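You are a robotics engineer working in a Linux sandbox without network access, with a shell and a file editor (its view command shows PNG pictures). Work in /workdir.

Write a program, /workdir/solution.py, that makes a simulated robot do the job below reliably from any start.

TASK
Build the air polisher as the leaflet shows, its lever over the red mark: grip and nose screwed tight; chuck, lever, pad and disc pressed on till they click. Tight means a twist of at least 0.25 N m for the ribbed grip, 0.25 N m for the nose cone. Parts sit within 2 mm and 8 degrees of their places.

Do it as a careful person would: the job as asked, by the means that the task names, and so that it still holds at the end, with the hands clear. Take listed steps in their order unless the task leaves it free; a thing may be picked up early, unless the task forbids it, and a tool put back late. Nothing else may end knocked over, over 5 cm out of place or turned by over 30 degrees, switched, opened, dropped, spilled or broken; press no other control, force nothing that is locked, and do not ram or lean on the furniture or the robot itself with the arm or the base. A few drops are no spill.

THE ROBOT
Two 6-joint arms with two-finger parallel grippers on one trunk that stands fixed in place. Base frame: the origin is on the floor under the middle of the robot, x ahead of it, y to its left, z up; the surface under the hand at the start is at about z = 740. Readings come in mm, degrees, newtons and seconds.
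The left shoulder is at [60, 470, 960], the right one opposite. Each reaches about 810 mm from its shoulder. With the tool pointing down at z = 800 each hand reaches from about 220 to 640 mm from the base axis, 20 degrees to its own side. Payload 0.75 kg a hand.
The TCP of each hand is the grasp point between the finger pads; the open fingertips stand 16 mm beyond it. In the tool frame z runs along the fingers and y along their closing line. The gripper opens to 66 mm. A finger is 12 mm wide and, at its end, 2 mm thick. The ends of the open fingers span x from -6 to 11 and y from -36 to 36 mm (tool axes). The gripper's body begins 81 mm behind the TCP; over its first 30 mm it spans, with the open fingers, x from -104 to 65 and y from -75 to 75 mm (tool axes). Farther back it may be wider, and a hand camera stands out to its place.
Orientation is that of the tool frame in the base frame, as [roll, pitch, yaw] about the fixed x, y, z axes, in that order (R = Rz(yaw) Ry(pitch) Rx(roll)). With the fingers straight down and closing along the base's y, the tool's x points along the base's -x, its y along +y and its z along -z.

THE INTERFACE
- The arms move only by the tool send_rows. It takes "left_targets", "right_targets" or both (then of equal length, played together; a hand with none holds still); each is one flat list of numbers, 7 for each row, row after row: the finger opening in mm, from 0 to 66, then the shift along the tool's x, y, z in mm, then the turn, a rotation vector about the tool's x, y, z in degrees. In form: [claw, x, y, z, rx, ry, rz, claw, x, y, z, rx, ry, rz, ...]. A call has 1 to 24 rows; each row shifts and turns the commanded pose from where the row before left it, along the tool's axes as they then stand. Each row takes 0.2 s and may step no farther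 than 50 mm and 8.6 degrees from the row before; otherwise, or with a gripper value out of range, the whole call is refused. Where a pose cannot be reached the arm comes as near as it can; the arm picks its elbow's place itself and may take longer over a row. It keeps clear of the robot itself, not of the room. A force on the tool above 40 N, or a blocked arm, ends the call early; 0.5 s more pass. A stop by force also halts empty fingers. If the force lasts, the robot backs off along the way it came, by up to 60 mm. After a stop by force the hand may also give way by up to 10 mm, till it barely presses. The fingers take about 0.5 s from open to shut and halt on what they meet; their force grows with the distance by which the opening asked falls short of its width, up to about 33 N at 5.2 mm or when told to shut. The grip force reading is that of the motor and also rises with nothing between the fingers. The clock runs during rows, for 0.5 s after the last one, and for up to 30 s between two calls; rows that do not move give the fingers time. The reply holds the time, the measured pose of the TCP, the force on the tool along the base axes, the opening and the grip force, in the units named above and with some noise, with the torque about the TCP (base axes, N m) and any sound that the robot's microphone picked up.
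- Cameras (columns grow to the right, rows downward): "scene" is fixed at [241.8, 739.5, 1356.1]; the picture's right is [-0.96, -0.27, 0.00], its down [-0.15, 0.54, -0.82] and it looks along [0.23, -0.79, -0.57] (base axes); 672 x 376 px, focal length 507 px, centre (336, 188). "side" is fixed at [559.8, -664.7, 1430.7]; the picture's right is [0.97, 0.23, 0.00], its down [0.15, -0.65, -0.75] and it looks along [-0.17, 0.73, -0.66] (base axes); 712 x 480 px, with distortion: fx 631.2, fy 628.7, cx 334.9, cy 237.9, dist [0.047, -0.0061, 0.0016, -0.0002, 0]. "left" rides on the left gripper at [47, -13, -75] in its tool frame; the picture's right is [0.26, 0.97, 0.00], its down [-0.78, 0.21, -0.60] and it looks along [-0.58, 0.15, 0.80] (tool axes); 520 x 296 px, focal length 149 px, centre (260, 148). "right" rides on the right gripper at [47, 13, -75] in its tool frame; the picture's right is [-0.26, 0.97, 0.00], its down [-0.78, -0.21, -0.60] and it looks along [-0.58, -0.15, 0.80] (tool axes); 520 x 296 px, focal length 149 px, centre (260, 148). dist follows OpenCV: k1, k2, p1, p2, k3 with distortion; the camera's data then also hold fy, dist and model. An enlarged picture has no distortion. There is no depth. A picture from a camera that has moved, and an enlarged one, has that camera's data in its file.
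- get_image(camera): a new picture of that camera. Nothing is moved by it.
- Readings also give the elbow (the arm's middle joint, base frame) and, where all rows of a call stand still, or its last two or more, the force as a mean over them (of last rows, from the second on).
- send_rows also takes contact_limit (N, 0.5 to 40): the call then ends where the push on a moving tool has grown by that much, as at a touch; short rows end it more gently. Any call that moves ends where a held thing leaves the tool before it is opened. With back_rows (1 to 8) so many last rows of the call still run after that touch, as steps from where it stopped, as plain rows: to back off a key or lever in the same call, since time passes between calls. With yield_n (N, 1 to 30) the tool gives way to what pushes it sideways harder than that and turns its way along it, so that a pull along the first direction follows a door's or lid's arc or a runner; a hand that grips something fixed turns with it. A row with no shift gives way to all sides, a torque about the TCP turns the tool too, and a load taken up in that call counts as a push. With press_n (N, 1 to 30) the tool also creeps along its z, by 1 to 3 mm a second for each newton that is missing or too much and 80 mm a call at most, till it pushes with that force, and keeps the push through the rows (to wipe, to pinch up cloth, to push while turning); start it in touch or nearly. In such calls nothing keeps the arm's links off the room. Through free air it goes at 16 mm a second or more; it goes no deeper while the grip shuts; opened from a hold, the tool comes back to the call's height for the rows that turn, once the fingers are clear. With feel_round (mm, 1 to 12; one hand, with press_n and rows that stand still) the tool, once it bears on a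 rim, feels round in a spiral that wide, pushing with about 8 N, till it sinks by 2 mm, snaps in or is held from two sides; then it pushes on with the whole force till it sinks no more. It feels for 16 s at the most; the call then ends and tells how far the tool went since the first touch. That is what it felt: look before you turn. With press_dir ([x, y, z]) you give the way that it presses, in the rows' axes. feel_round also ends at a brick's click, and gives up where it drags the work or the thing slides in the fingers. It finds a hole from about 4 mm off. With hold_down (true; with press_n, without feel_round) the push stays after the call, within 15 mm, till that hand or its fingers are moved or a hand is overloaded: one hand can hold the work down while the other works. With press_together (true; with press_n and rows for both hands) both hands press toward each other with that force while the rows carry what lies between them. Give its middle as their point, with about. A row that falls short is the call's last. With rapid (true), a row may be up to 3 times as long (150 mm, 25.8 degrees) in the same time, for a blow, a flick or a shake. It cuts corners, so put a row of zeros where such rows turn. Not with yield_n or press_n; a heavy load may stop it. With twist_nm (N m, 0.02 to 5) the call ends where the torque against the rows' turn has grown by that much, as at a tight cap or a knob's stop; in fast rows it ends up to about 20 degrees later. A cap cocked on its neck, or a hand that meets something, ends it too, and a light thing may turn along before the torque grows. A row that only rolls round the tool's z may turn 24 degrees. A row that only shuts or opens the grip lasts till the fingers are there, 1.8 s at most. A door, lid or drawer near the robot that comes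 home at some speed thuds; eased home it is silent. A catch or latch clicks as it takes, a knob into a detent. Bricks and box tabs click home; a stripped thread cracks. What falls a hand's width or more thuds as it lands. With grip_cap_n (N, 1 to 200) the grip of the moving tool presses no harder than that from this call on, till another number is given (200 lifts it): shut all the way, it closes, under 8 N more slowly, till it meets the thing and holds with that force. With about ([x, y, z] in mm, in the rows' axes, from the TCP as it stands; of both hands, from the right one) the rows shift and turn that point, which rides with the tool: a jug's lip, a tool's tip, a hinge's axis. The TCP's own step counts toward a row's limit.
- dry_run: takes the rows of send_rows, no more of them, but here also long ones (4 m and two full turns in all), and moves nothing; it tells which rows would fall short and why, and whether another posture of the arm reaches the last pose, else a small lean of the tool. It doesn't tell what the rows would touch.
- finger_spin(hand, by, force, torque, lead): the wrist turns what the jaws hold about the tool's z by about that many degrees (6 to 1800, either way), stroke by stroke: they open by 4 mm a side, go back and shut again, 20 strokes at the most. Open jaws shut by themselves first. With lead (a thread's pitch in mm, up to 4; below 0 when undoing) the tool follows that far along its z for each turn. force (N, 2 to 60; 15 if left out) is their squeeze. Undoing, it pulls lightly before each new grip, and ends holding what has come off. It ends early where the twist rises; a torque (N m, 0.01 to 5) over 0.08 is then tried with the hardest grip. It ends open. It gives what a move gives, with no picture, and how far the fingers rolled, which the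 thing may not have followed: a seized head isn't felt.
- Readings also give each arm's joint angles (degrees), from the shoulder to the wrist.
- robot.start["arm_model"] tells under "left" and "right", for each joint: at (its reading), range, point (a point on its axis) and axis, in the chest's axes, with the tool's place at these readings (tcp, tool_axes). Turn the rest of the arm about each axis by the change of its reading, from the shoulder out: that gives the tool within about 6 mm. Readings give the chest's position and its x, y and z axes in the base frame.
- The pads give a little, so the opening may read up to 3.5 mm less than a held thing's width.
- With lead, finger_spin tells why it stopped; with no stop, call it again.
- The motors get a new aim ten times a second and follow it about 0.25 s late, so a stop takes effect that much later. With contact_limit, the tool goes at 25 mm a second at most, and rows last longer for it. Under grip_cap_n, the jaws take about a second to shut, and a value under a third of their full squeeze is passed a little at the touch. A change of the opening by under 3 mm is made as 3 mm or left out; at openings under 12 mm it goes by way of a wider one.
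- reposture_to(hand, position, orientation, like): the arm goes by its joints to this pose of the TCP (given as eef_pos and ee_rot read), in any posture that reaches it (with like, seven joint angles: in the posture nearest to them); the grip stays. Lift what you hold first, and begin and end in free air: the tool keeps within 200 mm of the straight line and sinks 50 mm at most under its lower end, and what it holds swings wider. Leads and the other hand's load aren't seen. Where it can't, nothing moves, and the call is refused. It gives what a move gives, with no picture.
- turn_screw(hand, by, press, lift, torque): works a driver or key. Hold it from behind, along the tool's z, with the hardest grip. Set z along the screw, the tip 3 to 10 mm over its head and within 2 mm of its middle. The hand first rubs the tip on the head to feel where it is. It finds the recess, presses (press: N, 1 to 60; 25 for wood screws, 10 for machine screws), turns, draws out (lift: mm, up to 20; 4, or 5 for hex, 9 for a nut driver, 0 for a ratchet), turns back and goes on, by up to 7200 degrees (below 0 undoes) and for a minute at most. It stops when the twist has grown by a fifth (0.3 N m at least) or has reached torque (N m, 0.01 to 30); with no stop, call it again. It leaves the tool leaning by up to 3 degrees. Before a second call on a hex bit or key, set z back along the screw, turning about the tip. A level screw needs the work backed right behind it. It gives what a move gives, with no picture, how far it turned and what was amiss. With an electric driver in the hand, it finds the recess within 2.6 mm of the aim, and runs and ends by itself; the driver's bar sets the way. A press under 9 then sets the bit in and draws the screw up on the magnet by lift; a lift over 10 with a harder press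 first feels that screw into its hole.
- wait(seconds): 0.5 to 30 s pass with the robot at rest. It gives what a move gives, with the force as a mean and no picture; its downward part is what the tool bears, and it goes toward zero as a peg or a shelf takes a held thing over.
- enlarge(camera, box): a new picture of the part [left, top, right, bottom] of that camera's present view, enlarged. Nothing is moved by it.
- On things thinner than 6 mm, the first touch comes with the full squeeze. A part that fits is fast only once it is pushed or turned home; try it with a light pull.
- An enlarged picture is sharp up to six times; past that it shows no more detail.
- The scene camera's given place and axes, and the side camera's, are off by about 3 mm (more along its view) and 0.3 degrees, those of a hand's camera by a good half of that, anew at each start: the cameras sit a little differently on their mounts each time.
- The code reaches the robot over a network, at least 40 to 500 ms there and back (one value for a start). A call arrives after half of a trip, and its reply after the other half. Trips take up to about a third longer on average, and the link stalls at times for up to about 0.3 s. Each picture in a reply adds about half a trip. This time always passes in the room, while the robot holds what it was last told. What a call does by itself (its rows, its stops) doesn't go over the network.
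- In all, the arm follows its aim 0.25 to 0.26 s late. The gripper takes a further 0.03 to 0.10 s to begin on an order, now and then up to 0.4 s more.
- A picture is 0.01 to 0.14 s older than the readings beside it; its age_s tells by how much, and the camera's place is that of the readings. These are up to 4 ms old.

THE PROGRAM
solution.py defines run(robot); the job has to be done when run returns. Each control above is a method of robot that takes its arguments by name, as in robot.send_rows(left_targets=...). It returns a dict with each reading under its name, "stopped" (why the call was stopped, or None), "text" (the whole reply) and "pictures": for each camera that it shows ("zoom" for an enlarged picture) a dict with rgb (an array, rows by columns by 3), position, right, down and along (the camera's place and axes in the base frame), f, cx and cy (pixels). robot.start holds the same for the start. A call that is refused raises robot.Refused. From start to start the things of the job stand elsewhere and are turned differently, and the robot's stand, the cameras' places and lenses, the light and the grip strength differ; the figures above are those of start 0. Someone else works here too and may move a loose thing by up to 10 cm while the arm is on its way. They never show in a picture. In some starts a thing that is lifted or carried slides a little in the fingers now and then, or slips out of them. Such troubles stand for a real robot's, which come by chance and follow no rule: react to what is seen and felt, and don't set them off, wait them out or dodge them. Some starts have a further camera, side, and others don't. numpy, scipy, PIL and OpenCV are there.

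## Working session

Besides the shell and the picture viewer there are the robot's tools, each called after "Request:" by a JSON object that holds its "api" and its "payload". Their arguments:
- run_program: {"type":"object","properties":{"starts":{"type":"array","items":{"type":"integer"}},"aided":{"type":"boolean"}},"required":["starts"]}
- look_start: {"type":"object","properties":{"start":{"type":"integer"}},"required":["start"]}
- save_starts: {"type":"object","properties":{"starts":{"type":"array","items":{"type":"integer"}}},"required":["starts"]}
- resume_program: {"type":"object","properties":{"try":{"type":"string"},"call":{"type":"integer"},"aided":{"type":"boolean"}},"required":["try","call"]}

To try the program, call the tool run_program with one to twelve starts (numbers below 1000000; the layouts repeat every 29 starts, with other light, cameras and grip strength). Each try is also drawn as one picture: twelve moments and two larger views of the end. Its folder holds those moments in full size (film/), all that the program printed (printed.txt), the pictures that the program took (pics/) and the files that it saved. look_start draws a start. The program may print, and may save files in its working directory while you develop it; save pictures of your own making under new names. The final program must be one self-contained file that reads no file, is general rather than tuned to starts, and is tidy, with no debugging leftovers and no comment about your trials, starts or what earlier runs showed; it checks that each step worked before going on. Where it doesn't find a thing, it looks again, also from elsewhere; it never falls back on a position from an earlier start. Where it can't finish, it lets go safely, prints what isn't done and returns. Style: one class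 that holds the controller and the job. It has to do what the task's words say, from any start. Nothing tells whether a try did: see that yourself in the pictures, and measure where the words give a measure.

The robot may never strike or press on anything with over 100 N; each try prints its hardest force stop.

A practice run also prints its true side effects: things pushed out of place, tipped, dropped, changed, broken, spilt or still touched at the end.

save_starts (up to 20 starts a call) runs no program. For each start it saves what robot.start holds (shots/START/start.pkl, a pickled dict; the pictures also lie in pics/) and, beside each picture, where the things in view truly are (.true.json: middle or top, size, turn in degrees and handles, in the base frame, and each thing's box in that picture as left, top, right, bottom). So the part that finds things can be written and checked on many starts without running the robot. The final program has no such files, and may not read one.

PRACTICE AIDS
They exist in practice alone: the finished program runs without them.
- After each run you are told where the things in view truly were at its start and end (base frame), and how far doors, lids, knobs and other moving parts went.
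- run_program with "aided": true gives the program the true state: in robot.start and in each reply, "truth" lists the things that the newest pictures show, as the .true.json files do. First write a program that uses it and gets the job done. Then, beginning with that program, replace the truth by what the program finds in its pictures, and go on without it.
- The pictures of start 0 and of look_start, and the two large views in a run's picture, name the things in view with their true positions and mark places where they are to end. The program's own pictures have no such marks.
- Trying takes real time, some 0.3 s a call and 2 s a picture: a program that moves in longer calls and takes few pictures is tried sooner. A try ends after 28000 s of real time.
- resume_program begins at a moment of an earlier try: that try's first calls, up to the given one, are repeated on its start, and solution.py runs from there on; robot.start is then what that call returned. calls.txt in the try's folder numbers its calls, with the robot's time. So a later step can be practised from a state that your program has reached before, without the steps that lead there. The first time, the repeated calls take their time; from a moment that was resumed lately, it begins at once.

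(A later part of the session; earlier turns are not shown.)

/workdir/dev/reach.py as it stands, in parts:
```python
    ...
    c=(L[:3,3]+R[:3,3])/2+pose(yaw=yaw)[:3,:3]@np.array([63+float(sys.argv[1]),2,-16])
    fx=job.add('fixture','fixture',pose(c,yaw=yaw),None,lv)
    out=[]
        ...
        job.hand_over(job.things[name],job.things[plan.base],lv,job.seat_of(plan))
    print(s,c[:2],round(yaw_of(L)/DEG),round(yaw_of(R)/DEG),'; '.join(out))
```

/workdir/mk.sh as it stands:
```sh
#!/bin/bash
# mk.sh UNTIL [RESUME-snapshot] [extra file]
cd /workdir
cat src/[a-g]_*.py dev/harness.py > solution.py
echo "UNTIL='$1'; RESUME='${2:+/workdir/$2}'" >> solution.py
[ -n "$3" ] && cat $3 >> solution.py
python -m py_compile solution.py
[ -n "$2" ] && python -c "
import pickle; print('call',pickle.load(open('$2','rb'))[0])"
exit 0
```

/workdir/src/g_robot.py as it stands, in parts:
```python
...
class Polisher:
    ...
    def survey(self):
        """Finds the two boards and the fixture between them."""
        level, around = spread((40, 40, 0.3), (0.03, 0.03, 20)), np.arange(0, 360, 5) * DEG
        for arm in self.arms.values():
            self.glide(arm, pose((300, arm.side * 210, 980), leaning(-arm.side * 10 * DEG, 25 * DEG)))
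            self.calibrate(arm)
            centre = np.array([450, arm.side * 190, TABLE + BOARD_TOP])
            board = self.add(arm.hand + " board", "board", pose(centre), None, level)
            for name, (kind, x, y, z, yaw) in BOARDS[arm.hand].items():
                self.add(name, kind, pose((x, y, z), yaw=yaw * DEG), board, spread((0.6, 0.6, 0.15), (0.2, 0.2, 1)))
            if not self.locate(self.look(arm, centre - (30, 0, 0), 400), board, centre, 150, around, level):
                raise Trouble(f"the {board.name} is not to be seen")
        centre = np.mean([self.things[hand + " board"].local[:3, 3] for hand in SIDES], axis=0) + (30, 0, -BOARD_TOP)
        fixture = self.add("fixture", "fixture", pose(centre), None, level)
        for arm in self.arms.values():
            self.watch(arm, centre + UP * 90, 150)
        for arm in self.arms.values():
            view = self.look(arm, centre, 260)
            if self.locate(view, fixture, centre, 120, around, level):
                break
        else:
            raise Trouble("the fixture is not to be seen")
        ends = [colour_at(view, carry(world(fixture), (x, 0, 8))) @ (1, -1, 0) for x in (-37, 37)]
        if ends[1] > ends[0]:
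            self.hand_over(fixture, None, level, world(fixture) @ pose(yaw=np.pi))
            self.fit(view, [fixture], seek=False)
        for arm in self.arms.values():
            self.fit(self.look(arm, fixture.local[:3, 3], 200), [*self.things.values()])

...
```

View /workdir/dev/m1.png

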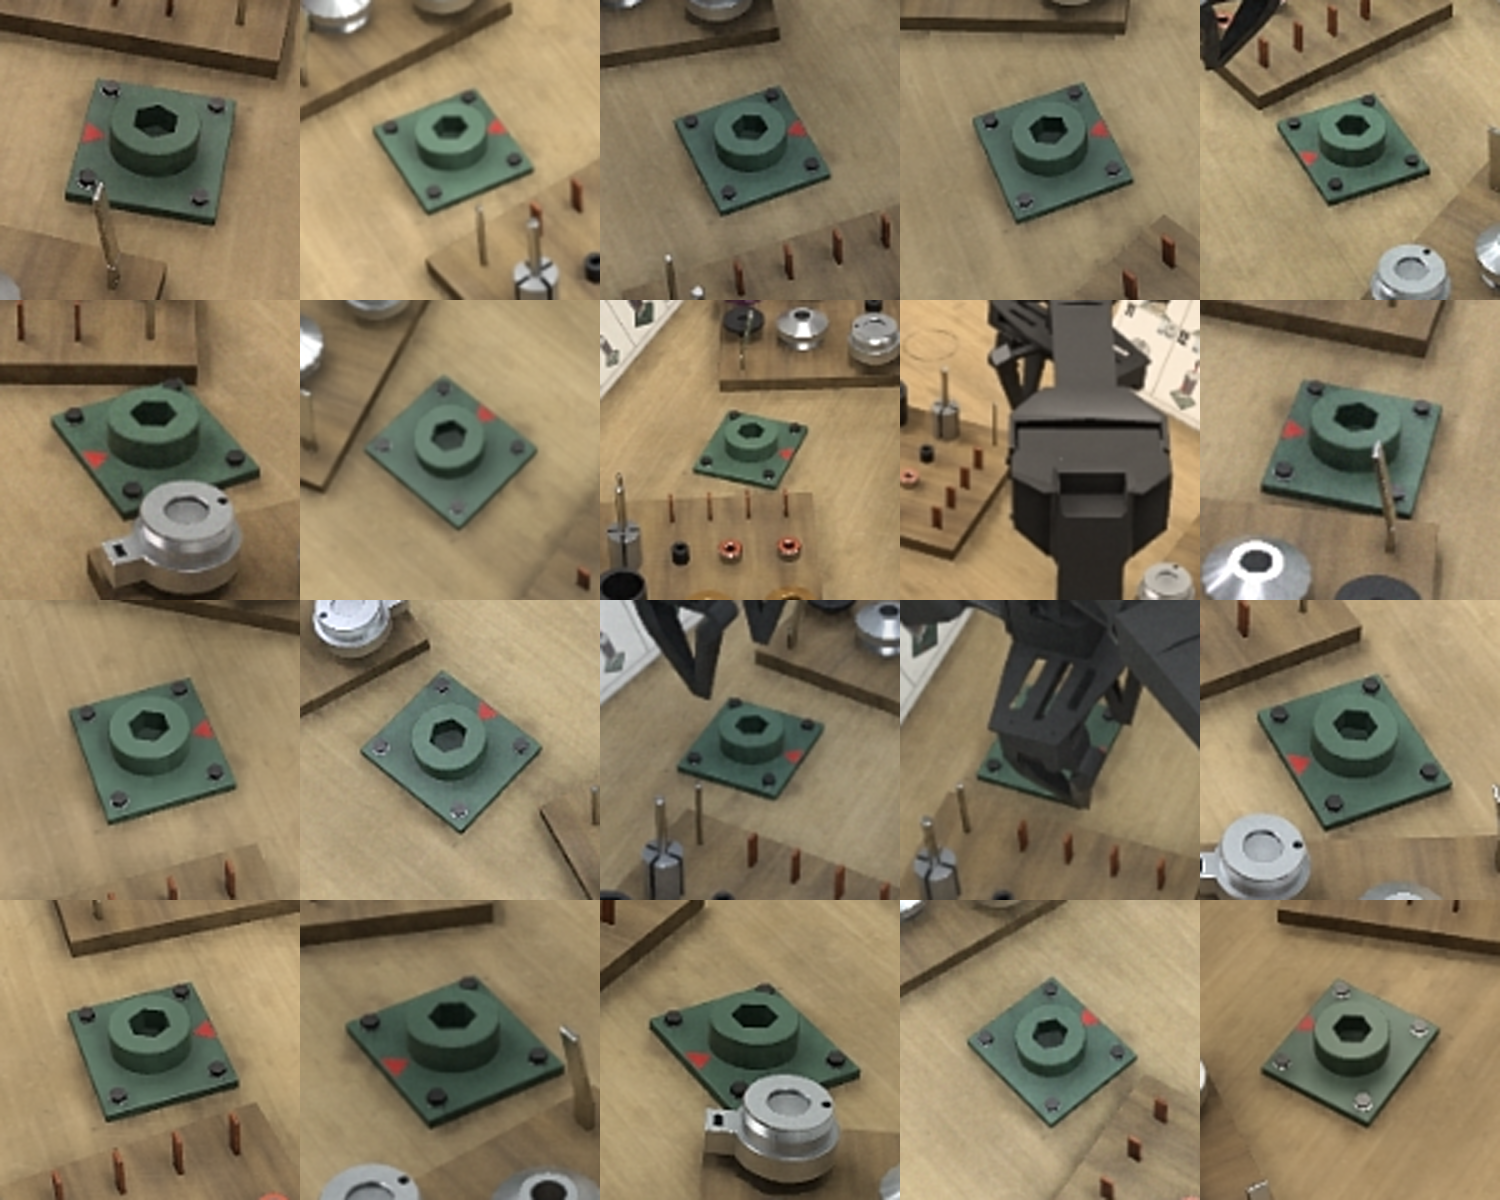

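```bash
cd /workdir; sed -i 's/^    fx=job.add/    c=np.array([495.,0,740]); yaw=0\n    fx=job.add/; s/UP\*70/UP*45/' dev/reach.py; sed -i "s/print(s,c\[:2\],/print(s,L[:2,3],R[:2,3],/" dev/reach.py; python dev/reach.py 0
```

```text
0 [457. 186.] [ 407. -187.] -2 -4 grip r25 stroke 90 (0 0 0); nose r25 stroke 90 (1 0 0)
1 [442. 179.] [ 502. -202.] 9 9 grip r30 stroke 100 (0 0 0); nose r25 stroke 90 (0 0 0)
2 [526. 200.] [ 512. -222.] -3 -12 grip r25 stroke 90 (0 0 0); nose r25 stroke 90 (0 0 0)
3 [501. 226.] [ 454. -223.] 24 -26 grip r25 stroke 90 (1 0 0); nose r25 stroke 90 (1 0 0)
4 [526. 195.] [ 539. -205.] 13 30 grip r30 stroke 100 (0 0 0); nose r25 stroke 90 (0 0 0)
5 [500. 185.] [ 509. -188.] -27 -6 grip r30 stroke 100 (0 0 0); nose r25 stroke 90 (0 0 0)
6 [510. 220.] [ 519. -174.] 8 20 grip r30 stroke 100 (0 0 0); nose r25 stroke 90 (0 0 0)
7 [468. 189.] [ 502. -215.] 23 21 grip r30 stroke 100 (0 0 0); nose r25 stroke 90 (0 0 0)
8 [411. 172.] [ 544. -212.] 26 19 grip r30 stroke 100 (0 0 0); nose r30 stroke 100 (1 0 0)
9 [416. 204.] [ 465. -172.] -2 7 grip r30 stroke 100 (0 0 0); nose r25 stroke 90 (0 0 0)
10 [563. 201.] [ 389. -207.] -1 -35 grip r25 stroke 90 (1 0 0); nose r25 stroke 90 (1 0 0)
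11 [429. 214.] [ 512. -199.] -21 -17 grip r25 stroke 90 (0 0 0); nose r25 stroke 90 (0 0 0)
12 [405. 208.] [ 428. -196.] -4 -7 grip r25 stroke 90 (0 0 0); nose r25 stroke 90 (1 0 0)
13 [441. 176.] [ 419. -195.] 1 -13 grip r25 stroke 90 (1 0 0); nose r25 stroke 90 (1 0 0)
14 [433. 179.] [ 428. -165.] 4 -20 grip r25 stroke 90 (0 0 0); nose r25 stroke 90 (1 0 0)
15 [547. 184.] [ 413. -205.] 4 -2 grip r25 stroke 90 (0 0 0); nose r25 stroke 90 (1 0 0)
16 [517. 229.] [ 445. -189.] -20 6 grip r25 stroke 90 (0 0 0); nose r25 stroke 90 (1 0 0)
17 [414. 195.] [ 462. -198.] 28 -33 grip r25 stroke 90 (1 0 0); nose r25 stroke 90 (1 0 0)
18 [534. 193.] [ 484. -213.] 15 -6 grip r25 stroke 90 (0 0 0); nose r25 stroke 90 (0 0 0)
19 [440. 210.] [ 437. -200.] 21 -32 grip r25 stroke 90 (1 0 0); nose r25 stroke 90 (1 0 0)
```

```bash
cd /workdir; df -h /workdir | tail -1; du -sh runs; sed -i 's/if not self.locate(self.look(arm, centre - (30, 0, 0), 400), board, centre, 150, around, level):/if not self.locate(self.look(arm, centre - (30, 0, 0), 400), board, centre, 150, around, level):/' src/g_robot.py; ./mk.sh tail
```

```text
/dev/vda        252G  2.4G   79G   3% /
886M	runs
```

Request:
{"api": "run_program", "payload": {"starts": [1,2,3,4,5,6,7,8,9,10,11,12]}}

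```text
start 1: the program ran to its end; ended at 27 s after 17 calls; force stops 0; side effects: none; picture: runs/029_start1/film.png
truly, at the start (base frame, mm): tail head middle [423.0, -149.0, 771.0], turned -81.0 degrees; exhaust ring middle [440.0, -288.0, 760.0], turned -81.0 degrees; locating pin middle [528.0, 123.0, 779.0], turned -81.0 degrees; ball bearing middle [367.0, 156.0, 762.0], turned -81.0 degrees; end plate middle [358.0, 230.0, 760.0], turned -81.0 degrees; ball bearing middle [421.0, 165.0, 762.0], turned -81.0 degrees; end plate middle [431.0, 241.0, 760.0], turned -81.0 degrees; motor cylinder middle [506.0, 253.0, 776.0], turned -81.0 degrees; rotor middle [516.0, 179.0, 796.0], turned -81.0 degrees; vane middle [376.0, 99.0, 765.0], turned -81.0 degrees; vane middle [412.0, 105.0, 765.0], turned -81.0 degrees; vane middle [447.0, 110.0, 765.0], turned -81.0 degrees; vane middle [483.0, 116.0, 765.0], turned -81.0 degrees; shaft spacer middle [466.0, 172.0, 764.0], turned -81.0 degrees; ribbed grip middle [589.0, -260.0, 794.0], turned -81.0 degrees; nose cone middle [511.0, -175.0, 771.0], turned -81.0 degrees
truly, at the end (base frame, mm): tail head middle [423.0, -149.0, 771.0], turned -81.0 degrees; exhaust ring middle [440.0, -288.0, 760.0], turned -81.0 degrees; locating pin middle [528.0, 123.0, 779.0], turned -81.0 degrees; ball bearing middle [367.0, 156.0, 762.0], turned -81.0 degrees; end plate middle [358.0, 230.0, 760.0], turned -81.0 degrees; ball bearing middle [421.0, 165.0, 762.0], turned -81.0 degrees; end plate middle [431.0, 241.0, 760.0], turned -81.0 degrees; motor cylinder middle [506.0, 253.0, 776.0], turned -81.0 degrees; rotor middle [516.0, 179.0, 796.0], turned -81.0 degrees; vane middle [376.0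, 99.0, 765.0], turned -81.0 degrees; vane middle [412.0, 105.0, 765.0], turned -81.0 degrees; vane middle [447.0, 110.0, 765.0], turned -81.0 degrees; vane middle [483.0, 116.0, 765.0], turned -81.0 degrees; shaft spacer middle [466.0, 172.0, 764.0], turned -81.0 degrees; ribbed grip middle [589.0, -260.0, 794.0], turned -81.0 degrees; nose cone middle [511.0, -175.0, 771.0], turned -81.0 degrees
FAILED in tail ~~~~~~~~~~~~~~~~~~~~~~~~~~~~~~~~~~~~~~~~~~~~^^^^^^
  File "solution.py", line 1431, in mount
    arm = next((arm for arm in self.arms.values() if arm.held is not None), None) or self.fetch(plan)
                                                                                     ~~~~~~~~~~^^^^^^
  File "solution.py", line 1252, in fetch
    self.close_on(arm, plan, grasp)
    ~~~~~~~~~~~~~^^^^^^^^^^^^^^^^^^
  File "solution.py", line 1236, in close_on
    self.grip(arm, 0.0, plan.squeeze)
    ~~~~~~~~~^^^^^^^^^^^^^^^^^^^^^^^^
TypeError: Dev.grip() takes 3 positional arguments but 4 were given

done ['survey'] calls 17 real 47

start 2: the program ran to its end; ended at 36 s after 17 calls; force stops 0; side effects: none; picture: runs/029_start2/film.png
truly, at the start (base frame, mm): tail head middle [457.0, -143.0, 771.0], turned -102.0 degrees; exhaust ring middle [423.0, -279.0, 760.0], turned -102.0 degrees; locating pin middle [600.0, 126.0, 779.0], turned -93.0 degrees; ball bearing middle [448.0, 191.0, 762.0], turned -93.0 degrees; end plate middle [454.0, 265.0, 760.0], turned -93.0 degrees; ball bearing middle [502.0, 188.0, 762.0], turned -93.0 degrees; end plate middle [528.0, 261.0, 760.0], turned -93.0 degrees; motor cylinder middle [603.0, 258.0, 776.0], turned -93.0 degrees; rotor middle [598.0, 184.0, 796.0], turned -93.0 degrees; vane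 middle [446.0, 133.0, 765.0], turned -93.0 degrees; vane middle [482.0, 131.0, 765.0], turned -93.0 degrees; vane middle [518.0, 130.0, 765.0], turned -93.0 degrees; vane middle [554.0, 128.0, 765.0], turned -93.0 degrees; shaft spacer middle [548.0, 186.0, 764.0], turned -93.0 degrees; ribbed grip middle [573.0, -307.0, 794.0], turned -102.0 degrees; nose cone middle [530.0, -200.0, 771.0], turned -102.0 degrees
truly, at the end (base frame, mm): tail head middle [457.0, -143.0, 771.0], turned -102.0 degrees; exhaust ring middle [423.0, -279.0, 760.0], turned -102.0 degrees; locating pin middle [600.0, 126.0, 779.0], turned -93.0 degrees; ball bearing middle [448.0, 191.0, 762.0], turned -93.0 degrees; end plate middle [454.0, 265.0, 760.0], turned -93.0 degrees; ball bearing middle [502.0, 188.0, 762.0], turned -93.0 degrees; end plate middle [528.0, 261.0, 760.0], turned -93.0 degrees; motor cylinder middle [603.0, 258.0, 776.0], turned -93.0 degrees; rotor middle [598.0, 184.0, 796.0], turned -93.0 degrees; vane middle [446.0, 133.0, 765.0], turned -93.0 degrees; vane middle [482.0, 131.0, 765.0], turned -93.0 degrees; vane middle [518.0, 130.0, 765.0], turned -93.0 degrees; vane middle [554.0, 128.0, 765.0], turned -93.0 degrees; shaft spacer middle [548.0, 186.0, 764.0], turned -93.0 degrees; ribbed grip middle [573.0, -307.0, 794.0], turned -102.0 degrees; nose cone middle [530.0, -200.0, 771.0], turned -102.0 degrees
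FAILED in tail ~~~~~~~~~~~~~~~~~~~~~~~~~~~~~~~~~~~~~~~~~~~~^^^^^^
  File "solution.py", line 1431, in mount
    arm = next((arm for arm in self.arms.values() if arm.held is not None), None) or self.fetch(plan)
                                                                                     ~~~~~~~~~~^^^^^^
  File "solution.py", line 1252, in fetch
    self.close_on(arm, plan, grasp)
    ~~~~~~~~~~~~~^^^^^^^^^^^^^^^^^^
  File "solution.py", line 1236, in close_on
    self.grip(arm, 0.0, plan.squeeze)
    ~~~~~~~~~^^^^^^^^^^^^^^^^^^^^^^^^
TypeError: Dev.grip() takes 3 positional arguments but 4 were given

done ['survey'] calls 17 real 44

start 3: the program ran to its end; ended at 34 s after 24 calls; force stops 0; side effects: none; picture: runs/029_start3/film.png
truly, at the start (base frame, mm): tail head middle [419.0, -134.0, 771.0], turned -116.0 degrees; exhaust ring middle [354.0, -258.0, 760.0], turned -116.0 degrees; locating pin middle [599.0, 193.0, 779.0], turned -66.0 degrees; ball bearing middle [435.0, 184.0, 762.0], turned -66.0 degrees; end plate middle [407.0, 253.0, 760.0], turned -66.0 degrees; ball bearing middle [485.0, 206.0, 762.0], turned -66.0 degrees; end plate middle [475.0, 283.0, 760.0], turned -66.0 degrees; motor cylinder middle [545.0, 313.0, 776.0], turned -66.0 degrees; rotor middle [573.0, 245.0, 796.0], turned -66.0 degrees; vane middle [458.0, 131.0, 765.0], turned -66.0 degrees; vane middle [491.0, 146.0, 765.0], turned -66.0 degrees; vane middle [524.0, 160.0, 765.0], turned -66.0 degrees; vane middle [557.0, 175.0, 765.0], turned -66.0 degrees; shaft spacer middle [527.0, 225.0, 764.0], turned -66.0 degrees; ribbed grip middle [492.0, -321.0, 794.0], turned -116.0 degrees; nose cone middle [477.0, -206.0, 771.0], turned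 -116.0 degrees
truly, at the end (base frame, mm): tail head middle [419.0, -134.0, 771.0], turned -116.0 degrees; exhaust ring middle [354.0, -258.0, 760.0], turned -116.0 degrees; locating pin middle [599.0, 193.0, 779.0], turned -66.0 degrees; ball bearing middle [435.0, 184.0, 762.0], turned -66.0 degrees; end plate middle [407.0, 253.0, 760.0], turned -66.0 degrees; ball bearing middle [485.0, 206.0, 762.0], turned -66.0 degrees; end plate middle [475.0, 283.0, 760.0], turned -66.0 degrees; motor cylinder middle [545.0, 313.0, 776.0], turned -66.0 degrees; rotor middle [573.0, 245.0, 796.0], turned -66.0 degrees; vane middle [458.0, 131.0, 765.0], turned -66.0 degrees; vane middle [491.0, 146.0, 765.0], turned -66.0 degrees; vane middle [524.0, 160.0, 765.0], turned -66.0 degrees; vane middle [557.0, 175.0, 765.0], turned -66.0 degrees; shaft spacer middle [527.0, 225.0, 764.0], turned -66.0 degrees; ribbed grip middle [492.0, -321.0, 794.0], turned -116.0 degrees; nose cone middle [477.0, -206.0, 771.0], turned -116.0 degrees
FAILED in tail ~~~~~~~~~~~~~~~~~~~~~~~~~~~~~~~~~~~~~~~~~~~~^^^^^^
  File "solution.py", line 1431, in mount
    arm = next((arm for arm in self.arms.values() if arm.held is not None), None) or self.fetch(plan)
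                                                                                     ~~~~~~~~~~^^^^^^
  File "solution.py", line 1252, in fetch
    self.close_on(arm, plan, grasp)
    ~~~~~~~~~~~~~^^^^^^^^^^^^^^^^^^
  File "solution.py", line 1236, in close_on
    self.grip(arm, 0.0, plan.squeeze)
    ~~~~~~~~~^^^^^^^^^^^^^^^^^^^^^^^^
TypeError: Dev.grip() takes 3 positional arguments but 4 were given

done ['survey'] calls 24 real 51

start 4: the program ran to its end; ended at 40 s after 22 calls; force stops 0; side effects: none; picture: runs/029_start4/film.png
truly, at the start (base frame, mm): tail head middle [446.0, -184.0, 771.0], turned -60.0 degrees; exhaust ring middle [512.0, -308.0, 760.0], turned -60.0 degrees; locating pin middle [617.0, 144.0, 779.0], turned -77.0 degrees; ball bearing middle [454.0, 167.0, 762.0], turned -77.0 degrees; end plate middle [439.0, 240.0, 760.0], turned -77.0 degrees; ball bearing middle [506.0, 179.0, 762.0], turned -77.0 degrees; end plate middle [511.0, 256.0, 760.0], turned -77.0 degrees; motor cylinder middle [586.0, 273.0, 776.0], turned -77.0 degrees; rotor middle [600.0, 200.0, 796.0], turned -77.0 degrees; vane middle [466.0, 110.0, 765.0], turned -77.0 degrees; vane middle [502.0, 118.0, 765.0], turned -77.0 degrees; vane middle [537.0, 126.0, 765.0], turned -77.0 degrees; vane middle [572.0, 134.0, 765.0], turned -77.0 degrees; shaft spacer middle [551.0, 189.0, 764.0], turned -77.0 degrees; ribbed grip middle [642.0, -228.0, 794.0], turned -60.0 degrees; nose cone middle [538.0, -177.0, 771.0], turned -60.0 degrees
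truly, at the end (base frame, mm): tail head middle [446.0, -184.0, 771.0], turned -60.0 degrees; exhaust ring middle [512.0, -308.0, 760.0], turned -60.0 degrees; locating pin middle [617.0, 144.0, 779.0], turned -77.0 degrees; ball bearing middle [454.0, 167.0, 762.0], turned -77.0 degrees; end plate middle [439.0, 240.0, 760.0], turned -77.0 degrees; ball bearing middle [506.0, 179.0, 762.0], turned -77.0 degrees; end plate middle [511.0, 256.0, 760.0], turned -77.0 degrees; motor cylinder middle [586.0, 273.0, 776.0], turned -77.0 degrees; rotor middle [600.0, 200.0, 796.0], turned -77.0 degrees; vane middle [466.0, 110.0, 765.0], turned -77.0 degrees; vane middle [502.0, 118.0, 765.0], turned -77.0 degrees; vane middle [537.0, 126.0, 765.0], turned -77.0 degrees; vane middle [572.0, 134.0, 765.0], turned -77.0 degrees; shaft spacer middle [551.0, 189.0, 764.0], turned -77.0 degrees; ribbed grip middle [642.0, -228.0, 794.0], turned -60.0 degrees; nose cone middle [538.0, -177.0, 771.0], turned -60.0 degrees
FAILED in tail ~~~~~~~~~~~~~~~~~~~~~~~~~~~~~~~~~~~~~~~~~~~~^^^^^^
  File "solution.py", line 1431, in mount
    arm = next((arm for arm in self.arms.values() if arm.held is not None), None) or self.fetch(plan)
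                                                                                     ~~~~~~~~~~^^^^^^
  File "solution.py", line 1252, in fetch
    self.close_on(arm, plan, grasp)
    ~~~~~~~~~~~~~^^^^^^^^^^^^^^^^^^
  File "solution.py", line 1236, in close_on
    self.grip(arm, 0.0, plan.squeeze)
    ~~~~~~~~~^^^^^^^^^^^^^^^^^^^^^^^^
TypeError: Dev.grip() takes 3 positional arguments but 4 were given

done ['survey'] calls 22 real 46

start 5: the program ran to its end; ended at 43 s after 24 calls; force stops 0; side effects: none; picture: runs/029_start5/film.png
truly, at the start (base frame, mm): tail head middle [447.0, -115.0, 771.0], turned -96.0 degrees; exhaust ring middle [427.0, -253.0, 760.0], turned -96.0 degrees; locating pin middle [537.0, 87.0, 779.0], turned -117.0 degrees; ball bearing middle [427.0, 209.0, 762.0], turned -117.0 degrees; end plate middle [463.0, 274.0, 760.0], turned -117.0 degrees; ball bearing middle [475.0, 185.0, 762.0], turned -117.0 degrees; end plate middle [529.0, 240.0, 760.0], turned -117.0 degrees; motor cylinder middle [596.0, 205.0, 776.0], turned -117.0 degrees; rotor middle [560.0, 141.0, 796.0], turned -117.0 degrees; vane middle [401.0, 158.0, 765.0], turned -117.0 degrees; vane middle [433.0, 141.0, 765.0], turned -117.0 degrees; vane middle [465.0, 125.0, 765.0], turned -117.0 degrees; vane middle [497.0, 108.0, 765.0], turned -117.0 degrees; shaft spacer middle [516.0, 164.0, 764.0], turned -117.0 degrees; ribbed grip middle [579.0, -266.0, 794.0], turned -96.0 degrees; nose cone middle [525.0, -164.0, 771.0], turned -96.0 degrees
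truly, at the end (base frame, mm): tail head middle [447.0, -115.0, 771.0], turned -96.0 degrees; exhaust ring middle [427.0, -253.0, 760.0], turned -96.0 degrees; locating pin middle [537.0, 87.0, 779.0], turned -117.0 degrees; ball bearing middle [427.0, 209.0, 762.0], turned -117.0 degrees; end plate middle [463.0, 274.0, 760.0], turned -117.0 degrees; ball bearing middle [475.0, 185.0, 762.0], turned -117.0 degrees; end plate middle [529.0, 240.0, 760.0], turned -117.0 degrees; motor cylinder middle [596.0, 205.0, 776.0], turned -117.0 degrees; rotor middle [560.0, 141.0, 796.0], turned -117.0 degrees; vane middle [401.0, 158.0, 765.0], turned -117.0 degrees; vane middle [433.0, 141.0, 765.0], turned -117.0 degrees; vane middle [465.0, 125.0, 765.0], turned -117.0 degrees; vane middle [497.0, 108.0, 765.0], turned -117.0 degrees; shaft spacer middle [516.0, 164.0, 764.0], turned -117.0 degrees; ribbed grip middle [579.0, -266.0, 794.0], turned -96.0 degrees; nose cone middle [525.0, -164.0, 771.0], turned -96.0 degrees
FAILED in tail ~~~~~~~~~~~~~~~~~~~~~~~~~~~~~~~~~~~~~~~~~~~~^^^^^^
  File "solution.py", line 1431, in mount
    arm = next((arm for arm in self.arms.values() if arm.held is not None), None) or self.fetch(plan)
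                                                                                     ~~~~~~~~~~^^^^^^
  File "solution.py", line 1252, in fetch
    self.close_on(arm, plan, grasp)
    ~~~~~~~~~~~~~^^^^^^^^^^^^^^^^^^
  File "solution.py", line 1236, in close_on
    self.grip(arm, 0.0, plan.squeeze)
    ~~~~~~~~~^^^^^^^^^^^^^^^^^^^^^^^^
TypeError: Dev.grip() takes 3 positional arguments but 4 were given

done ['survey'] calls 24 real 47

start 6: the program ran to its end; ended at 33 s after 25 calls; force stops 0; side effects: none; picture: runs/029_start6/film.png
truly, at the start (base frame, mm): tail head middle [431.0, -137.0, 771.0], turned -70.0 degrees; exhaust ring middle [474.0, -270.0, 760.0], turned -70.0 degrees; locating pin middle [596.0, 161.0, 779.0], turned -82.0 degrees; ball bearing middle [436.0, 197.0, 762.0], turned -82.0 degrees; end plate middle [428.0, 271.0, 760.0], turned -82.0 degrees; ball bearing middle [489.0, 205.0, 762.0], turned -82.0 degrees; end plate middle [501.0, 281.0, 760.0], turned -82.0 degrees; motor cylinder middle [576.0, 291.0, 776.0], turned -82.0 degrees; rotor middle [584.0, 218.0, 796.0], turned -82.0 degrees; vane middle [443.0, 140.0, 765.0], turned -82.0 degrees; vane middle [479.0, 145.0, 765.0], turned -82.0 degrees; vane middle [515.0, 150.0, 765.0], turned -82.0 degrees; vane middle [550.0, 154.0, 765.0], turned -82.0 degrees; shaft spacer middle [535.0, 211.0, 764.0], turned -82.0 degrees; ribbed grip middle [615.0, -215.0, 794.0], turned -70.0 degrees; nose cone middle [523.0, -146.0, 771.0], turned -70.0 degrees
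truly, at the end (base frame, mm): tail head middle [431.0, -137.0, 771.0], turned -70.0 degrees; exhaust ring middle [474.0, -270.0, 760.0], turned -70.0 degrees; locating pin middle [596.0, 161.0, 779.0], turned -82.0 degrees; ball bearing middle [436.0, 197.0, 762.0], turned -82.0 degrees; end plate middle [428.0, 271.0, 760.0], turned -82.0 degrees; ball bearing middle [489.0, 205.0, 762.0], turned -82.0 degrees; end plate middle [501.0, 281.0, 760.0], turned -82.0 degrees; motor cylinder middle [576.0, 291.0, 776.0], turned -82.0 degrees; rotor middle [584.0, 218.0, 796.0], turned -82.0 degrees; vane middle [443.0, 140.0, 765.0], turned -82.0 degrees; vane middle [479.0, 145.0, 765.0], turned -82.0 degrees; vane middle [515.0, 150.0, 765.0], turned -82.0 degrees; vane middle [550.0, 154.0, 765.0], turned -82.0 degrees; shaft spacer middle [535.0, 211.0, 764.0], turned -82.0 degrees; ribbed grip middle [615.0, -215.0, 794.0], turned -70.0 degrees; nose cone middle [523.0, -146.0, 771.0], turned -70.0 degrees
FAILED in tail ~~~~~~~~~~~~~~~~~~~~~~~~~~~~~~~~~~~~~~~~~~~~^^^^^^
  File "solution.py", line 1431, in mount
    arm = next((arm for arm in self.arms.values() if arm.held is not None), None) or self.fetch(plan)
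                                                                                     ~~~~~~~~~~^^^^^^
  File "solution.py", line 1252, in fetch
    self.close_on(arm, plan, grasp)
    ~~~~~~~~~~~~~^^^^^^^^^^^^^^^^^^
  File "solution.py", line 1236, in close_on
    self.grip(arm, 0.0, plan.squeeze)
    ~~~~~~~~~^^^^^^^^^^^^^^^^^^^^^^^^
TypeError: Dev.grip() takes 3 positional arguments but 4 were given

done ['survey'] calls 25 real 43

start 7: the program ran to its end; ended at 32 s after 21 calls; force stops 0; side effects: none; picture: runs/029_start7/film.png
truly, at the start (base frame, mm): tail head middle [413.0, -180.0, 771.0], turned -69.0 degrees; exhaust ring middle [459.0, -312.0, 760.0], turned -69.0 degrees; locating pin middle [566.0, 154.0, 779.0], turned -67.0 degrees; ball bearing middle [402.0, 149.0, 762.0], turned -67.0 degrees; end plate middle [375.0, 218.0, 760.0], turned -67.0 degrees; ball bearing middle [451.0, 169.0, 762.0], turned -67.0 degrees; end plate middle [443.0, 246.0, 760.0], turned -67.0 degrees; motor cylinder middle [513.0, 275.0, 776.0], turned -67.0 degrees; rotor middle [540.0, 206.0, 796.0], turned -67.0 degrees; vane middle [424.0, 95.0, 765.0], turned -67.0 degrees; vane middle [457.0, 109.0, 765.0], turned -67.0 degrees; vane middle [490.0, 123.0, 765.0], turned -67.0 degrees; vane middle [524.0, 137.0, 765.0], turned -67.0 degrees; shaft spacer middle [494.0, 187.0, 764.0], turned -67.0 degrees; ribbed grip middle [600.0, -254.0, 794.0], turned -69.0 degrees; nose cone middle [505.0, -187.0, 771.0], turned -69.0 degrees
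truly, at the end (base frame, mm): tail head middle [413.0, -180.0, 771.0], turned -69.0 degrees; exhaust ring middle [459.0, -312.0, 760.0], turned -69.0 degrees; locating pin middle [566.0, 154.0, 779.0], turned -67.0 degrees; ball bearing middle [402.0, 149.0, 762.0], turned -67.0 degrees; end plate middle [375.0, 218.0, 760.0], turned -67.0 degrees; ball bearing middle [451.0, 169.0, 762.0], turned -67.0 degrees; end plate middle [443.0, 246.0, 760.0], turned -67.0 degrees; motor cylinder middle [513.0, 275.0, 776.0], turned -67.0 degrees; rotor middle [540.0, 206.0, 796.0], turned -67.0 degrees; vane middle [457.0, 109.0, 765.0], turned -67.0 degrees; vane middle [490.0, 123.0, 765.0], turned -67.0 degrees; vane middle [524.0, 137.0, 765.0], turned -67.0 degrees; shaft spacer middle [494.0, 187.0, 764.0], turned -67.0 degrees; ribbed grip middle [600.0, -254.0, 794.0], turned -69.0 degrees; nose cone middle [505.0, -187.0, 771.0], turned -69.0 degrees; chuck middle [442.0, -245.0, 769.0], turned -69.0 degrees
FAILED in tail ~~~~~~~~~~~~~~~~~~~~~~~~~~~~~~~~~~~~~~~~~~~~^^^^^^
  File "solution.py", line 1431, in mount
    arm = next((arm for arm in self.arms.values() if arm.held is not None), None) or self.fetch(plan)
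                                                                                     ~~~~~~~~~~^^^^^^
  File "solution.py", line 1252, in fetch
    self.close_on(arm, plan, grasp)
    ~~~~~~~~~~~~~^^^^^^^^^^^^^^^^^^
  File "solution.py", line 1236, in close_on
    self.grip(arm, 0.0, plan.squeeze)
    ~~~~~~~~~^^^^^^^^^^^^^^^^^^^^^^^^
TypeError: Dev.grip() takes 3 positional arguments but 4 were given

done ['survey'] calls 21 real 47

start 8: the program ran to its end; ended at 29 s after 18 calls; force stops 0; side effects: none; picture: runs/029_start8/film.png
truly, at the start (base frame, mm): tail head middle [456.0, -173.0, 771.0], turned -71.0 degrees; exhaust ring middle [496.0, -307.0, 760.0], turned -71.0 degrees; locating pin middle [511.0, 142.0, 779.0], turned -64.0 degrees; ball bearing middle [347.0, 127.0, 762.0], turned -64.0 degrees; end plate middle [316.0, 194.0, 760.0], turned -64.0 degrees; ball bearing middle [396.0, 151.0, 762.0], turned -64.0 degrees; end plate middle [383.0, 227.0, 760.0], turned -64.0 degrees; motor cylinder middle [451.0, 260.0, 776.0], turned -64.0 degrees; rotor middle [482.0, 193.0, 796.0], turned -64.0 degrees; vane middle [373.0, 75.0, 765.0], turned -64.0 degrees; vane middle [405.0, 91.0, 765.0], turned -64.0 degrees; vane middle [437.0, 106.0, 765.0], turned -64.0 degrees; vane middle [470.0, 122.0, 765.0], turned -64.0 degrees; shaft spacer middle [437.0, 171.0, 764.0], turned -64.0 degrees; ribbed grip middle [639.0, -254.0, 794.0], turned -71.0 degrees; nose cone middle [548.0, -184.0, 771.0], turned -71.0 degrees
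truly, at the end (base frame, mm): tail head middle [456.0, -173.0, 771.0], turned -71.0 degrees; exhaust ring middle [496.0, -307.0, 760.0], turned -71.0 degrees; locating pin middle [511.0, 142.0, 779.0], turned -64.0 degrees; ball bearing middle [347.0, 127.0, 762.0], turned -64.0 degrees; end plate middle [316.0, 194.0, 760.0], turned -64.0 degrees; ball bearing middle [396.0, 151.0, 762.0], turned -64.0 degrees; end plate middle [383.0, 227.0, 760.0], turned -64.0 degrees; motor cylinder middle [451.0, 260.0, 776.0], turned -64.0 degrees; rotor middle [482.0, 193.0, 796.0], turned -64.0 degrees; vane middle [373.0, 75.0, 765.0], turned -64.0 degrees; vane middle [405.0, 91.0, 765.0], turned -64.0 degrees; vane middle [437.0, 106.0, 765.0], turned -64.0 degrees; vane middle [470.0, 122.0, 765.0], turned -64.0 degrees; shaft spacer middle [437.0, 171.0, 764.0], turned -64.0 degrees; ribbed grip middle [639.0, -254.0, 794.0], turned -71.0 degrees; nose cone middle [548.0, -184.0, 771.0], turned -71.0 degrees
FAILED in tail ~~~~~~~~~~~~~~~~~~~~~~~~~~~~~~~~~~~~~~~~~~~~^^^^^^
  File "solution.py", line 1431, in mount
    arm = next((arm for arm in self.arms.values() if arm.held is not None), None) or self.fetch(plan)
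                                                                                     ~~~~~~~~~~^^^^^^
  File "solution.py", line 1252, in fetch
    self.close_on(arm, plan, grasp)
    ~~~~~~~~~~~~~^^^^^^^^^^^^^^^^^^
  File "solution.py", line 1236, in close_on
    self.grip(arm, 0.0, plan.squeeze)
    ~~~~~~~~~^^^^^^^^^^^^^^^^^^^^^^^^
TypeError: Dev.grip() takes 3 positional arguments but 4 were given

done ['survey'] calls 18 real 48

start 9: the program ran to its end; ended at 34 s after 20 calls; force stops 0; side effects: none; picture: runs/029_start9/film.png
truly, at the start (base frame, mm): tail head middle [387.0, -117.0, 771.0], turned -83.0 degrees; exhaust ring middle [400.0, -256.0, 760.0], turned -83.0 degrees; locating pin middle [491.0, 131.0, 779.0], turned -92.0 degrees; ball bearing middle [339.0, 194.0, 762.0], turned -92.0 degrees; end plate middle [343.0, 268.0, 760.0], turned -92.0 degrees; ball bearing middle [393.0, 192.0, 762.0], turned -92.0 degrees; end plate middle [417.0, 266.0, 760.0], turned -92.0 degrees; motor cylinder middle [493.0, 263.0, 776.0], turned -92.0 degrees; rotor middle [489.0, 189.0, 796.0], turned -92.0 degrees; vane middle [337.0, 136.0, 765.0], turned -92.0 degrees; vane middle [373.0, 135.0, 765.0], turned -92.0 degrees; vane middle [409.0, 134.0, 765.0], turned -92.0 degrees; vane middle [445.0, 133.0, 765.0], turned -92.0 degrees; shaft spacer middle [439.0, 191.0, 764.0], turned -92.0 degrees; ribbed grip middle [550.0, -233.0, 794.0], turned -83.0 degrees; nose cone middle [475.0, -146.0, 771.0], turned -83.0 degrees
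truly, at the end (base frame, mm): tail head middle [387.0, -117.0, 771.0], turned -83.0 degrees; exhaust ring middle [400.0, -256.0, 760.0], turned -83.0 degrees; locating pin middle [491.0, 131.0, 779.0], turned -92.0 degrees; ball bearing middle [339.0, 194.0, 762.0], turned -92.0 degrees; end plate middle [343.0, 268.0, 760.0], turned -92.0 degrees; ball bearing middle [393.0, 192.0, 762.0], turned -92.0 degrees; end plate middle [417.0, 266.0, 760.0], turned -92.0 degrees; motor cylinder middle [493.0, 263.0, 776.0], turned -92.0 degrees; rotor middle [489.0, 189.0, 796.0], turned -92.0 degrees; vane middle [337.0, 136.0, 765.0], turned -92.0 degrees; vane middle [373.0, 135.0, 765.0], turned -92.0 degrees; vane middle [409.0, 134.0, 765.0], turned -92.0 degrees; vane middle [445.0, 133.0, 765.0], turned -92.0 degrees; shaft spacer middle [439.0, 191.0, 764.0], turned -92.0 degrees; ribbed grip middle [550.0, -233.0, 794.0], turned -83.0 degrees; nose cone middle [475.0, -146.0, 771.0], turned -83.0 degrees
FAILED in tail ~~~~~~~~~~~~~~~~~~~~~~~~~~~~~~~~~~~~~~~~~~~~^^^^^^
  File "solution.py", line 1431, in mount
    arm = next((arm for arm in self.arms.values() if arm.held is not None), None) or self.fetch(plan)
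                                                                                     ~~~~~~~~~~^^^^^^
  File "solution.py", line 1252, in fetch
    self.close_on(arm, plan, grasp)
    ~~~~~~~~~~~~~^^^^^^^^^^^^^^^^^^
  File "solution.py", line 1236, in close_on
    self.grip(arm, 0.0, plan.squeeze)
    ~~~~~~~~~^^^^^^^^^^^^^^^^^^^^^^^^
TypeError: Dev.grip() takes 3 positional arguments but 4 were given

done ['survey'] calls 20 real 49

start 10: the program ran to its end; ended at 32 s after 17 calls; force stops 0; side effects: none; picture: runs/029_start10/film.png
truly, at the start (base frame, mm): tail head middle [368.0, -113.0, 771.0], turned -125.0 degrees; exhaust ring middle [285.0, -226.0, 760.0], turned -125.0 degrees; locating pin middle [638.0, 130.0, 779.0], turned -91.0 degrees; ball bearing middle [486.0, 192.0, 762.0], turned -91.0 degrees; end plate middle [490.0, 266.0, 760.0], turned -91.0 degrees; ball bearing middle [540.0, 191.0, 762.0], turned -91.0 degrees; end plate middle [564.0, 264.0, 760.0], turned -91.0 degrees; motor cylinder middle [640.0, 262.0, 776.0], turned -91.0 degrees; rotor middle [636.0, 188.0, 796.0], turned -91.0 degrees; vane middle [484.0, 134.0, 765.0], turned -91.0 degrees; vane middle [520.0, 133.0, 765.0], turned -91.0 degrees; vane middle [556.0, 132.0, 765.0], turned -91.0 degrees; vane middle [592.0, 131.0, 765.0], turned -91.0 degrees; shaft spacer middle [586.0, 190.0, 764.0], turned -91.0 degrees; ribbed grip middle [412.0, -309.0, 794.0], turned -125.0 degrees; nose cone middle [414.0, -194.0, 771.0], turned -125.0 degrees
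truly, at the end (base frame, mm): tail head middle [368.0, -113.0, 771.0], turned -125.0 degrees; exhaust ring middle [285.0, -226.0, 760.0], turned -125.0 degrees; locating pin middle [638.0, 130.0, 779.0], turned -91.0 degrees; ball bearing middle [486.0, 192.0, 762.0], turned -91.0 degrees; end plate middle [490.0, 266.0, 760.0], turned -91.0 degrees; ball bearing middle [540.0, 191.0, 762.0], turned -91.0 degrees; end plate middle [564.0, 264.0, 760.0], turned -91.0 degrees; motor cylinder middle [640.0, 262.0, 776.0], turned -91.0 degrees; rotor middle [636.0, 188.0, 796.0], turned -91.0 degrees; vane middle [484.0, 134.0, 765.0], turned -91.0 degrees; vane middle [520.0, 133.0, 765.0], turned -91.0 degrees; vane middle [556.0, 132.0, 765.0], turned -91.0 degrees; vane middle [592.0, 131.0, 765.0], turned -91.0 degrees; shaft spacer middle [586.0, 190.0, 764.0], turned -91.0 degrees; ribbed grip middle [412.0, -309.0, 794.0], turned -125.0 degrees; nose cone middle [414.0, -194.0, 771.0], turned -125.0 degrees
FAILED in tail ~~~~~~~~~~~~~~~~~~~~~~~~~~~~~~~~~~~~~~~~~~~~^^^^^^
  File "solution.py", line 1431, in mount
    arm = next((arm for arm in self.arms.values() if arm.held is not None), None) or self.fetch(plan)
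                                                                                     ~~~~~~~~~~^^^^^^
  File "solution.py", line 1252, in fetch
    self.close_on(arm, plan, grasp)
    ~~~~~~~~~~~~~^^^^^^^^^^^^^^^^^^
  File "solution.py", line 1236, in close_on
    self.grip(arm, 0.0, plan.squeeze)
    ~~~~~~~~~^^^^^^^^^^^^^^^^^^^^^^^^
TypeError: Dev.grip() takes 3 positional arguments but 4 were given

done ['survey'] calls 17 real 47

start 11: the program ran to its end; ended at 31 s after 19 calls; force stops 0; side effects: none; picture: runs/029_start11/film.png
truly, at the start (base frame, mm): tail head middle [465.0, -116.0, 771.0], turned -107.0 degrees; exhaust ring middle [419.0, -248.0, 760.0], turned -107.0 degrees; locating pin middle [475.0, 121.0, 779.0], turned -111.0 degrees; ball bearing middle [353.0, 231.0, 762.0], turned -111.0 degrees; end plate middle [382.0, 300.0, 760.0], turned -111.0 degrees; ball bearing middle [403.0, 212.0, 762.0], turned -111.0 degrees; end plate middle [451.0, 273.0, 760.0], turned -111.0 degrees; motor cylinder middle [522.0, 245.0, 776.0], turned -111.0 degrees; rotor middle [493.0, 177.0, 796.0], turned -111.0 degrees; vane middle [332.0, 177.0, 765.0], turned -111.0 degrees; vane middle [365.0, 164.0, 765.0], turned -111.0 degrees; vane middle [399.0, 151.0, 765.0], turned -111.0 degrees; vane middle [432.0, 138.0, 765.0], turned -111.0 degrees; shaft spacer middle [446.0, 195.0, 764.0], turned -111.0 degrees; ribbed grip middle [565.0, -290.0, 794.0], turned -107.0 degrees; nose cone middle [532.0, -179.0, 771.0], turned -107.0 degrees
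truly, at the end (base frame, mm): tail head middle [465.0, -116.0, 771.0], turned -107.0 degrees; exhaust ring middle [419.0, -248.0, 760.0], turned -107.0 degrees; locating pin middle [475.0, 121.0, 779.0], turned -111.0 degrees; ball bearing middle [353.0, 231.0, 762.0], turned -111.0 degrees; end plate middle [382.0, 300.0, 760.0], turned -111.0 degrees; ball bearing middle [403.0, 212.0, 762.0], turned -111.0 degrees; end plate middle [451.0, 273.0, 760.0], turned -111.0 degrees; motor cylinder middle [522.0, 245.0, 776.0], turned -111.0 degrees; rotor middle [493.0, 177.0, 796.0], turned -111.0 degrees; vane middle [332.0, 177.0, 765.0], turned -111.0 degrees; vane middle [365.0, 164.0, 765.0], turned -111.0 degrees; vane middle [399.0, 151.0, 765.0], turned -111.0 degrees; vane middle [432.0, 138.0, 765.0], turned -111.0 degrees; shaft spacer middle [446.0, 195.0, 764.0], turned -111.0 degrees; ribbed grip middle [565.0, -290.0, 794.0], turned -107.0 degrees; nose cone middle [532.0, -179.0, 771.0], turned -107.0 degrees
FAILED in tail ~~~~~~~~~~~~~~~~~~~~~~~~~~~~~~~~~~~~~~~~~~~~^^^^^^
  File "solution.py", line 1431, in mount
    arm = next((arm for arm in self.arms.values() if arm.held is not None), None) or self.fetch(plan)
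                                                                                     ~~~~~~~~~~^^^^^^
  File "solution.py", line 1252, in fetch
    self.close_on(arm, plan, grasp)
    ~~~~~~~~~~~~~^^^^^^^^^^^^^^^^^^
  File "solution.py", line 1236, in close_on
    self.grip(arm, 0.0, plan.squeeze)
    ~~~~~~~~~^^^^^^^^^^^^^^^^^^^^^^^^
TypeError: Dev.grip() takes 3 positional arguments but 4 were given

done ['survey'] calls 19 real 43

start 12: the program ran to its end; ended at 30 s after 17 calls; force stops 0; side effects: none; picture: runs/029_start12/film.png
truly, at the start (base frame, mm): tail head middle [366.0, -123.0, 771.0], turned -97.0 degrees; exhaust ring middle [345.0, -261.0, 760.0], turned -97.0 degrees; locating pin middle [477.0, 133.0, 779.0], turned -94.0 degrees; ball bearing middle [328.0, 203.0, 762.0], turned -94.0 degrees; end plate middle [335.0, 277.0, 760.0], turned -94.0 degrees; ball bearing middle [381.0, 199.0, 762.0], turned -94.0 degrees; end plate middle [409.0, 271.0, 760.0], turned -94.0 degrees; motor cylinder middle [485.0, 265.0, 776.0], turned -94.0 degrees; rotor middle [477.0, 191.0, 796.0], turned -94.0 degrees; vane middle [323.0, 145.0, 765.0], turned -94.0 degrees; vane middle [359.0, 142.0, 765.0], turned -94.0 degrees; vane middle [395.0, 140.0, 765.0], turned -94.0 degrees; vane middle [431.0, 137.0, 765.0], turned -94.0 degrees; shaft spacer middle [427.0, 195.0, 764.0], turned -94.0 degrees; ribbed grip middle [496.0, -276.0, 794.0], turned -97.0 degrees; nose cone middle [444.0, -173.0, 771.0], turned -97.0 degrees
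truly, at the end (base frame, mm): tail head middle [366.0, -123.0, 771.0], turned -97.0 degrees; exhaust ring middle [345.0, -261.0, 760.0], turned -97.0 degrees; locating pin middle [477.0, 133.0, 779.0], turned -94.0 degrees; ball bearing middle [328.0, 203.0, 762.0], turned -94.0 degrees; end plate middle [335.0, 277.0, 760.0], turned -94.0 degrees; ball bearing middle [381.0, 199.0, 762.0], turned -94.0 degrees; end plate middle [409.0, 271.0, 760.0], turned -94.0 degrees; motor cylinder middle [485.0, 265.0, 776.0], turned -94.0 degrees; rotor middle [477.0, 191.0, 796.0], turned -94.0 degrees; vane middle [323.0, 145.0, 765.0], turned -94.0 degrees; vane middle [359.0, 142.0, 765.0], turned -94.0 degrees; vane middle [395.0, 140.0, 765.0], turned -94.0 degrees; vane middle [431.0, 137.0, 765.0], turned -94.0 degrees; shaft spacer middle [427.0, 195.0, 764.0], turned -94.0 degrees; ribbed grip middle [496.0, -276.0, 794.0], turned -97.0 degrees; nose cone middle [444.0, -173.0, 771.0], turned -97.0 degrees
FAILED in tail ~~~~~~~~~~~~~~~~~~~~~~~~~~~~~~~~~~~~~~~~~~~~^^^^^^
  File "solution.py", line 1431, in mount
    arm = next((arm for arm in self.arms.values() if arm.held is not None), None) or self.fetch(plan)
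                                                                                     ~~~~~~~~~~^^^^^^
  File "solution.py", line 1252, in fetch
    self.close_on(arm, plan, grasp)
    ~~~~~~~~~~~~~^^^^^^^^^^^^^^^^^^
  File "solution.py", line 1236, in close_on
    self.grip(arm, 0.0, plan.squeeze)
    ~~~~~~~~~^^^^^^^^^^^^^^^^^^^^^^^^
TypeError: Dev.grip() takes 3 positional arguments but 4 were given

done ['survey'] calls 17 real 46
```

```bash
cd /workdir; for d in $(ls -d runs/* | tail -12); do echo $d $(grep -h "placed\|FAILED\|^done\|^tail:\|missed" $d/log.txt | tr '\n' ' ' | cut -c1-200); done
```

```text
runs/029_start1 FAILED in tail ~~~~~~~~~~~~~~~~~~~~~~~~~~~~~~~~~~~~~~~~~~~~^^^^^^ done ['survey'] calls 17 real 47
runs/029_start10 FAILED in tail ~~~~~~~~~~~~~~~~~~~~~~~~~~~~~~~~~~~~~~~~~~~~^^^^^^ done ['survey'] calls 17 real 47
runs/029_start11 FAILED in tail ~~~~~~~~~~~~~~~~~~~~~~~~~~~~~~~~~~~~~~~~~~~~^^^^^^ done ['survey'] calls 19 real 43
runs/029_start12 FAILED in tail ~~~~~~~~~~~~~~~~~~~~~~~~~~~~~~~~~~~~~~~~~~~~^^^^^^ done ['survey'] calls 17 real 46
runs/029_start2 FAILED in tail ~~~~~~~~~~~~~~~~~~~~~~~~~~~~~~~~~~~~~~~~~~~~^^^^^^ done ['survey'] calls 17 real 44
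runs/029_start3 FAILED in tail ~~~~~~~~~~~~~~~~~~~~~~~~~~~~~~~~~~~~~~~~~~~~^^^^^^ done ['survey'] calls 24 real 51
runs/029_start4 FAILED in tail ~~~~~~~~~~~~~~~~~~~~~~~~~~~~~~~~~~~~~~~~~~~~^^^^^^ done ['survey'] calls 22 real 46
runs/029_start5 FAILED in tail ~~~~~~~~~~~~~~~~~~~~~~~~~~~~~~~~~~~~~~~~~~~~^^^^^^ done ['survey'] calls 24 real 47
runs/029_start6 FAILED in tail ~~~~~~~~~~~~~~~~~~~~~~~~~~~~~~~~~~~~~~~~~~~~^^^^^^ done ['survey'] calls 25 real 43
runs/029_start7 FAILED in tail ~~~~~~~~~~~~~~~~~~~~~~~~~~~~~~~~~~~~~~~~~~~~^^^^^^ done ['survey'] calls 21 real 47
runs/029_start8 FAILED in tail ~~~~~~~~~~~~~~~~~~~~~~~~~~~~~~~~~~~~~~~~~~~~^^^^^^ done ['survey'] calls 18 real 48
runs/029_start9 FAILED in tail ~~~~~~~~~~~~~~~~~~~~~~~~~~~~~~~~~~~~~~~~~~~~^^^^^^ done ['survey'] calls 20 real 49
```

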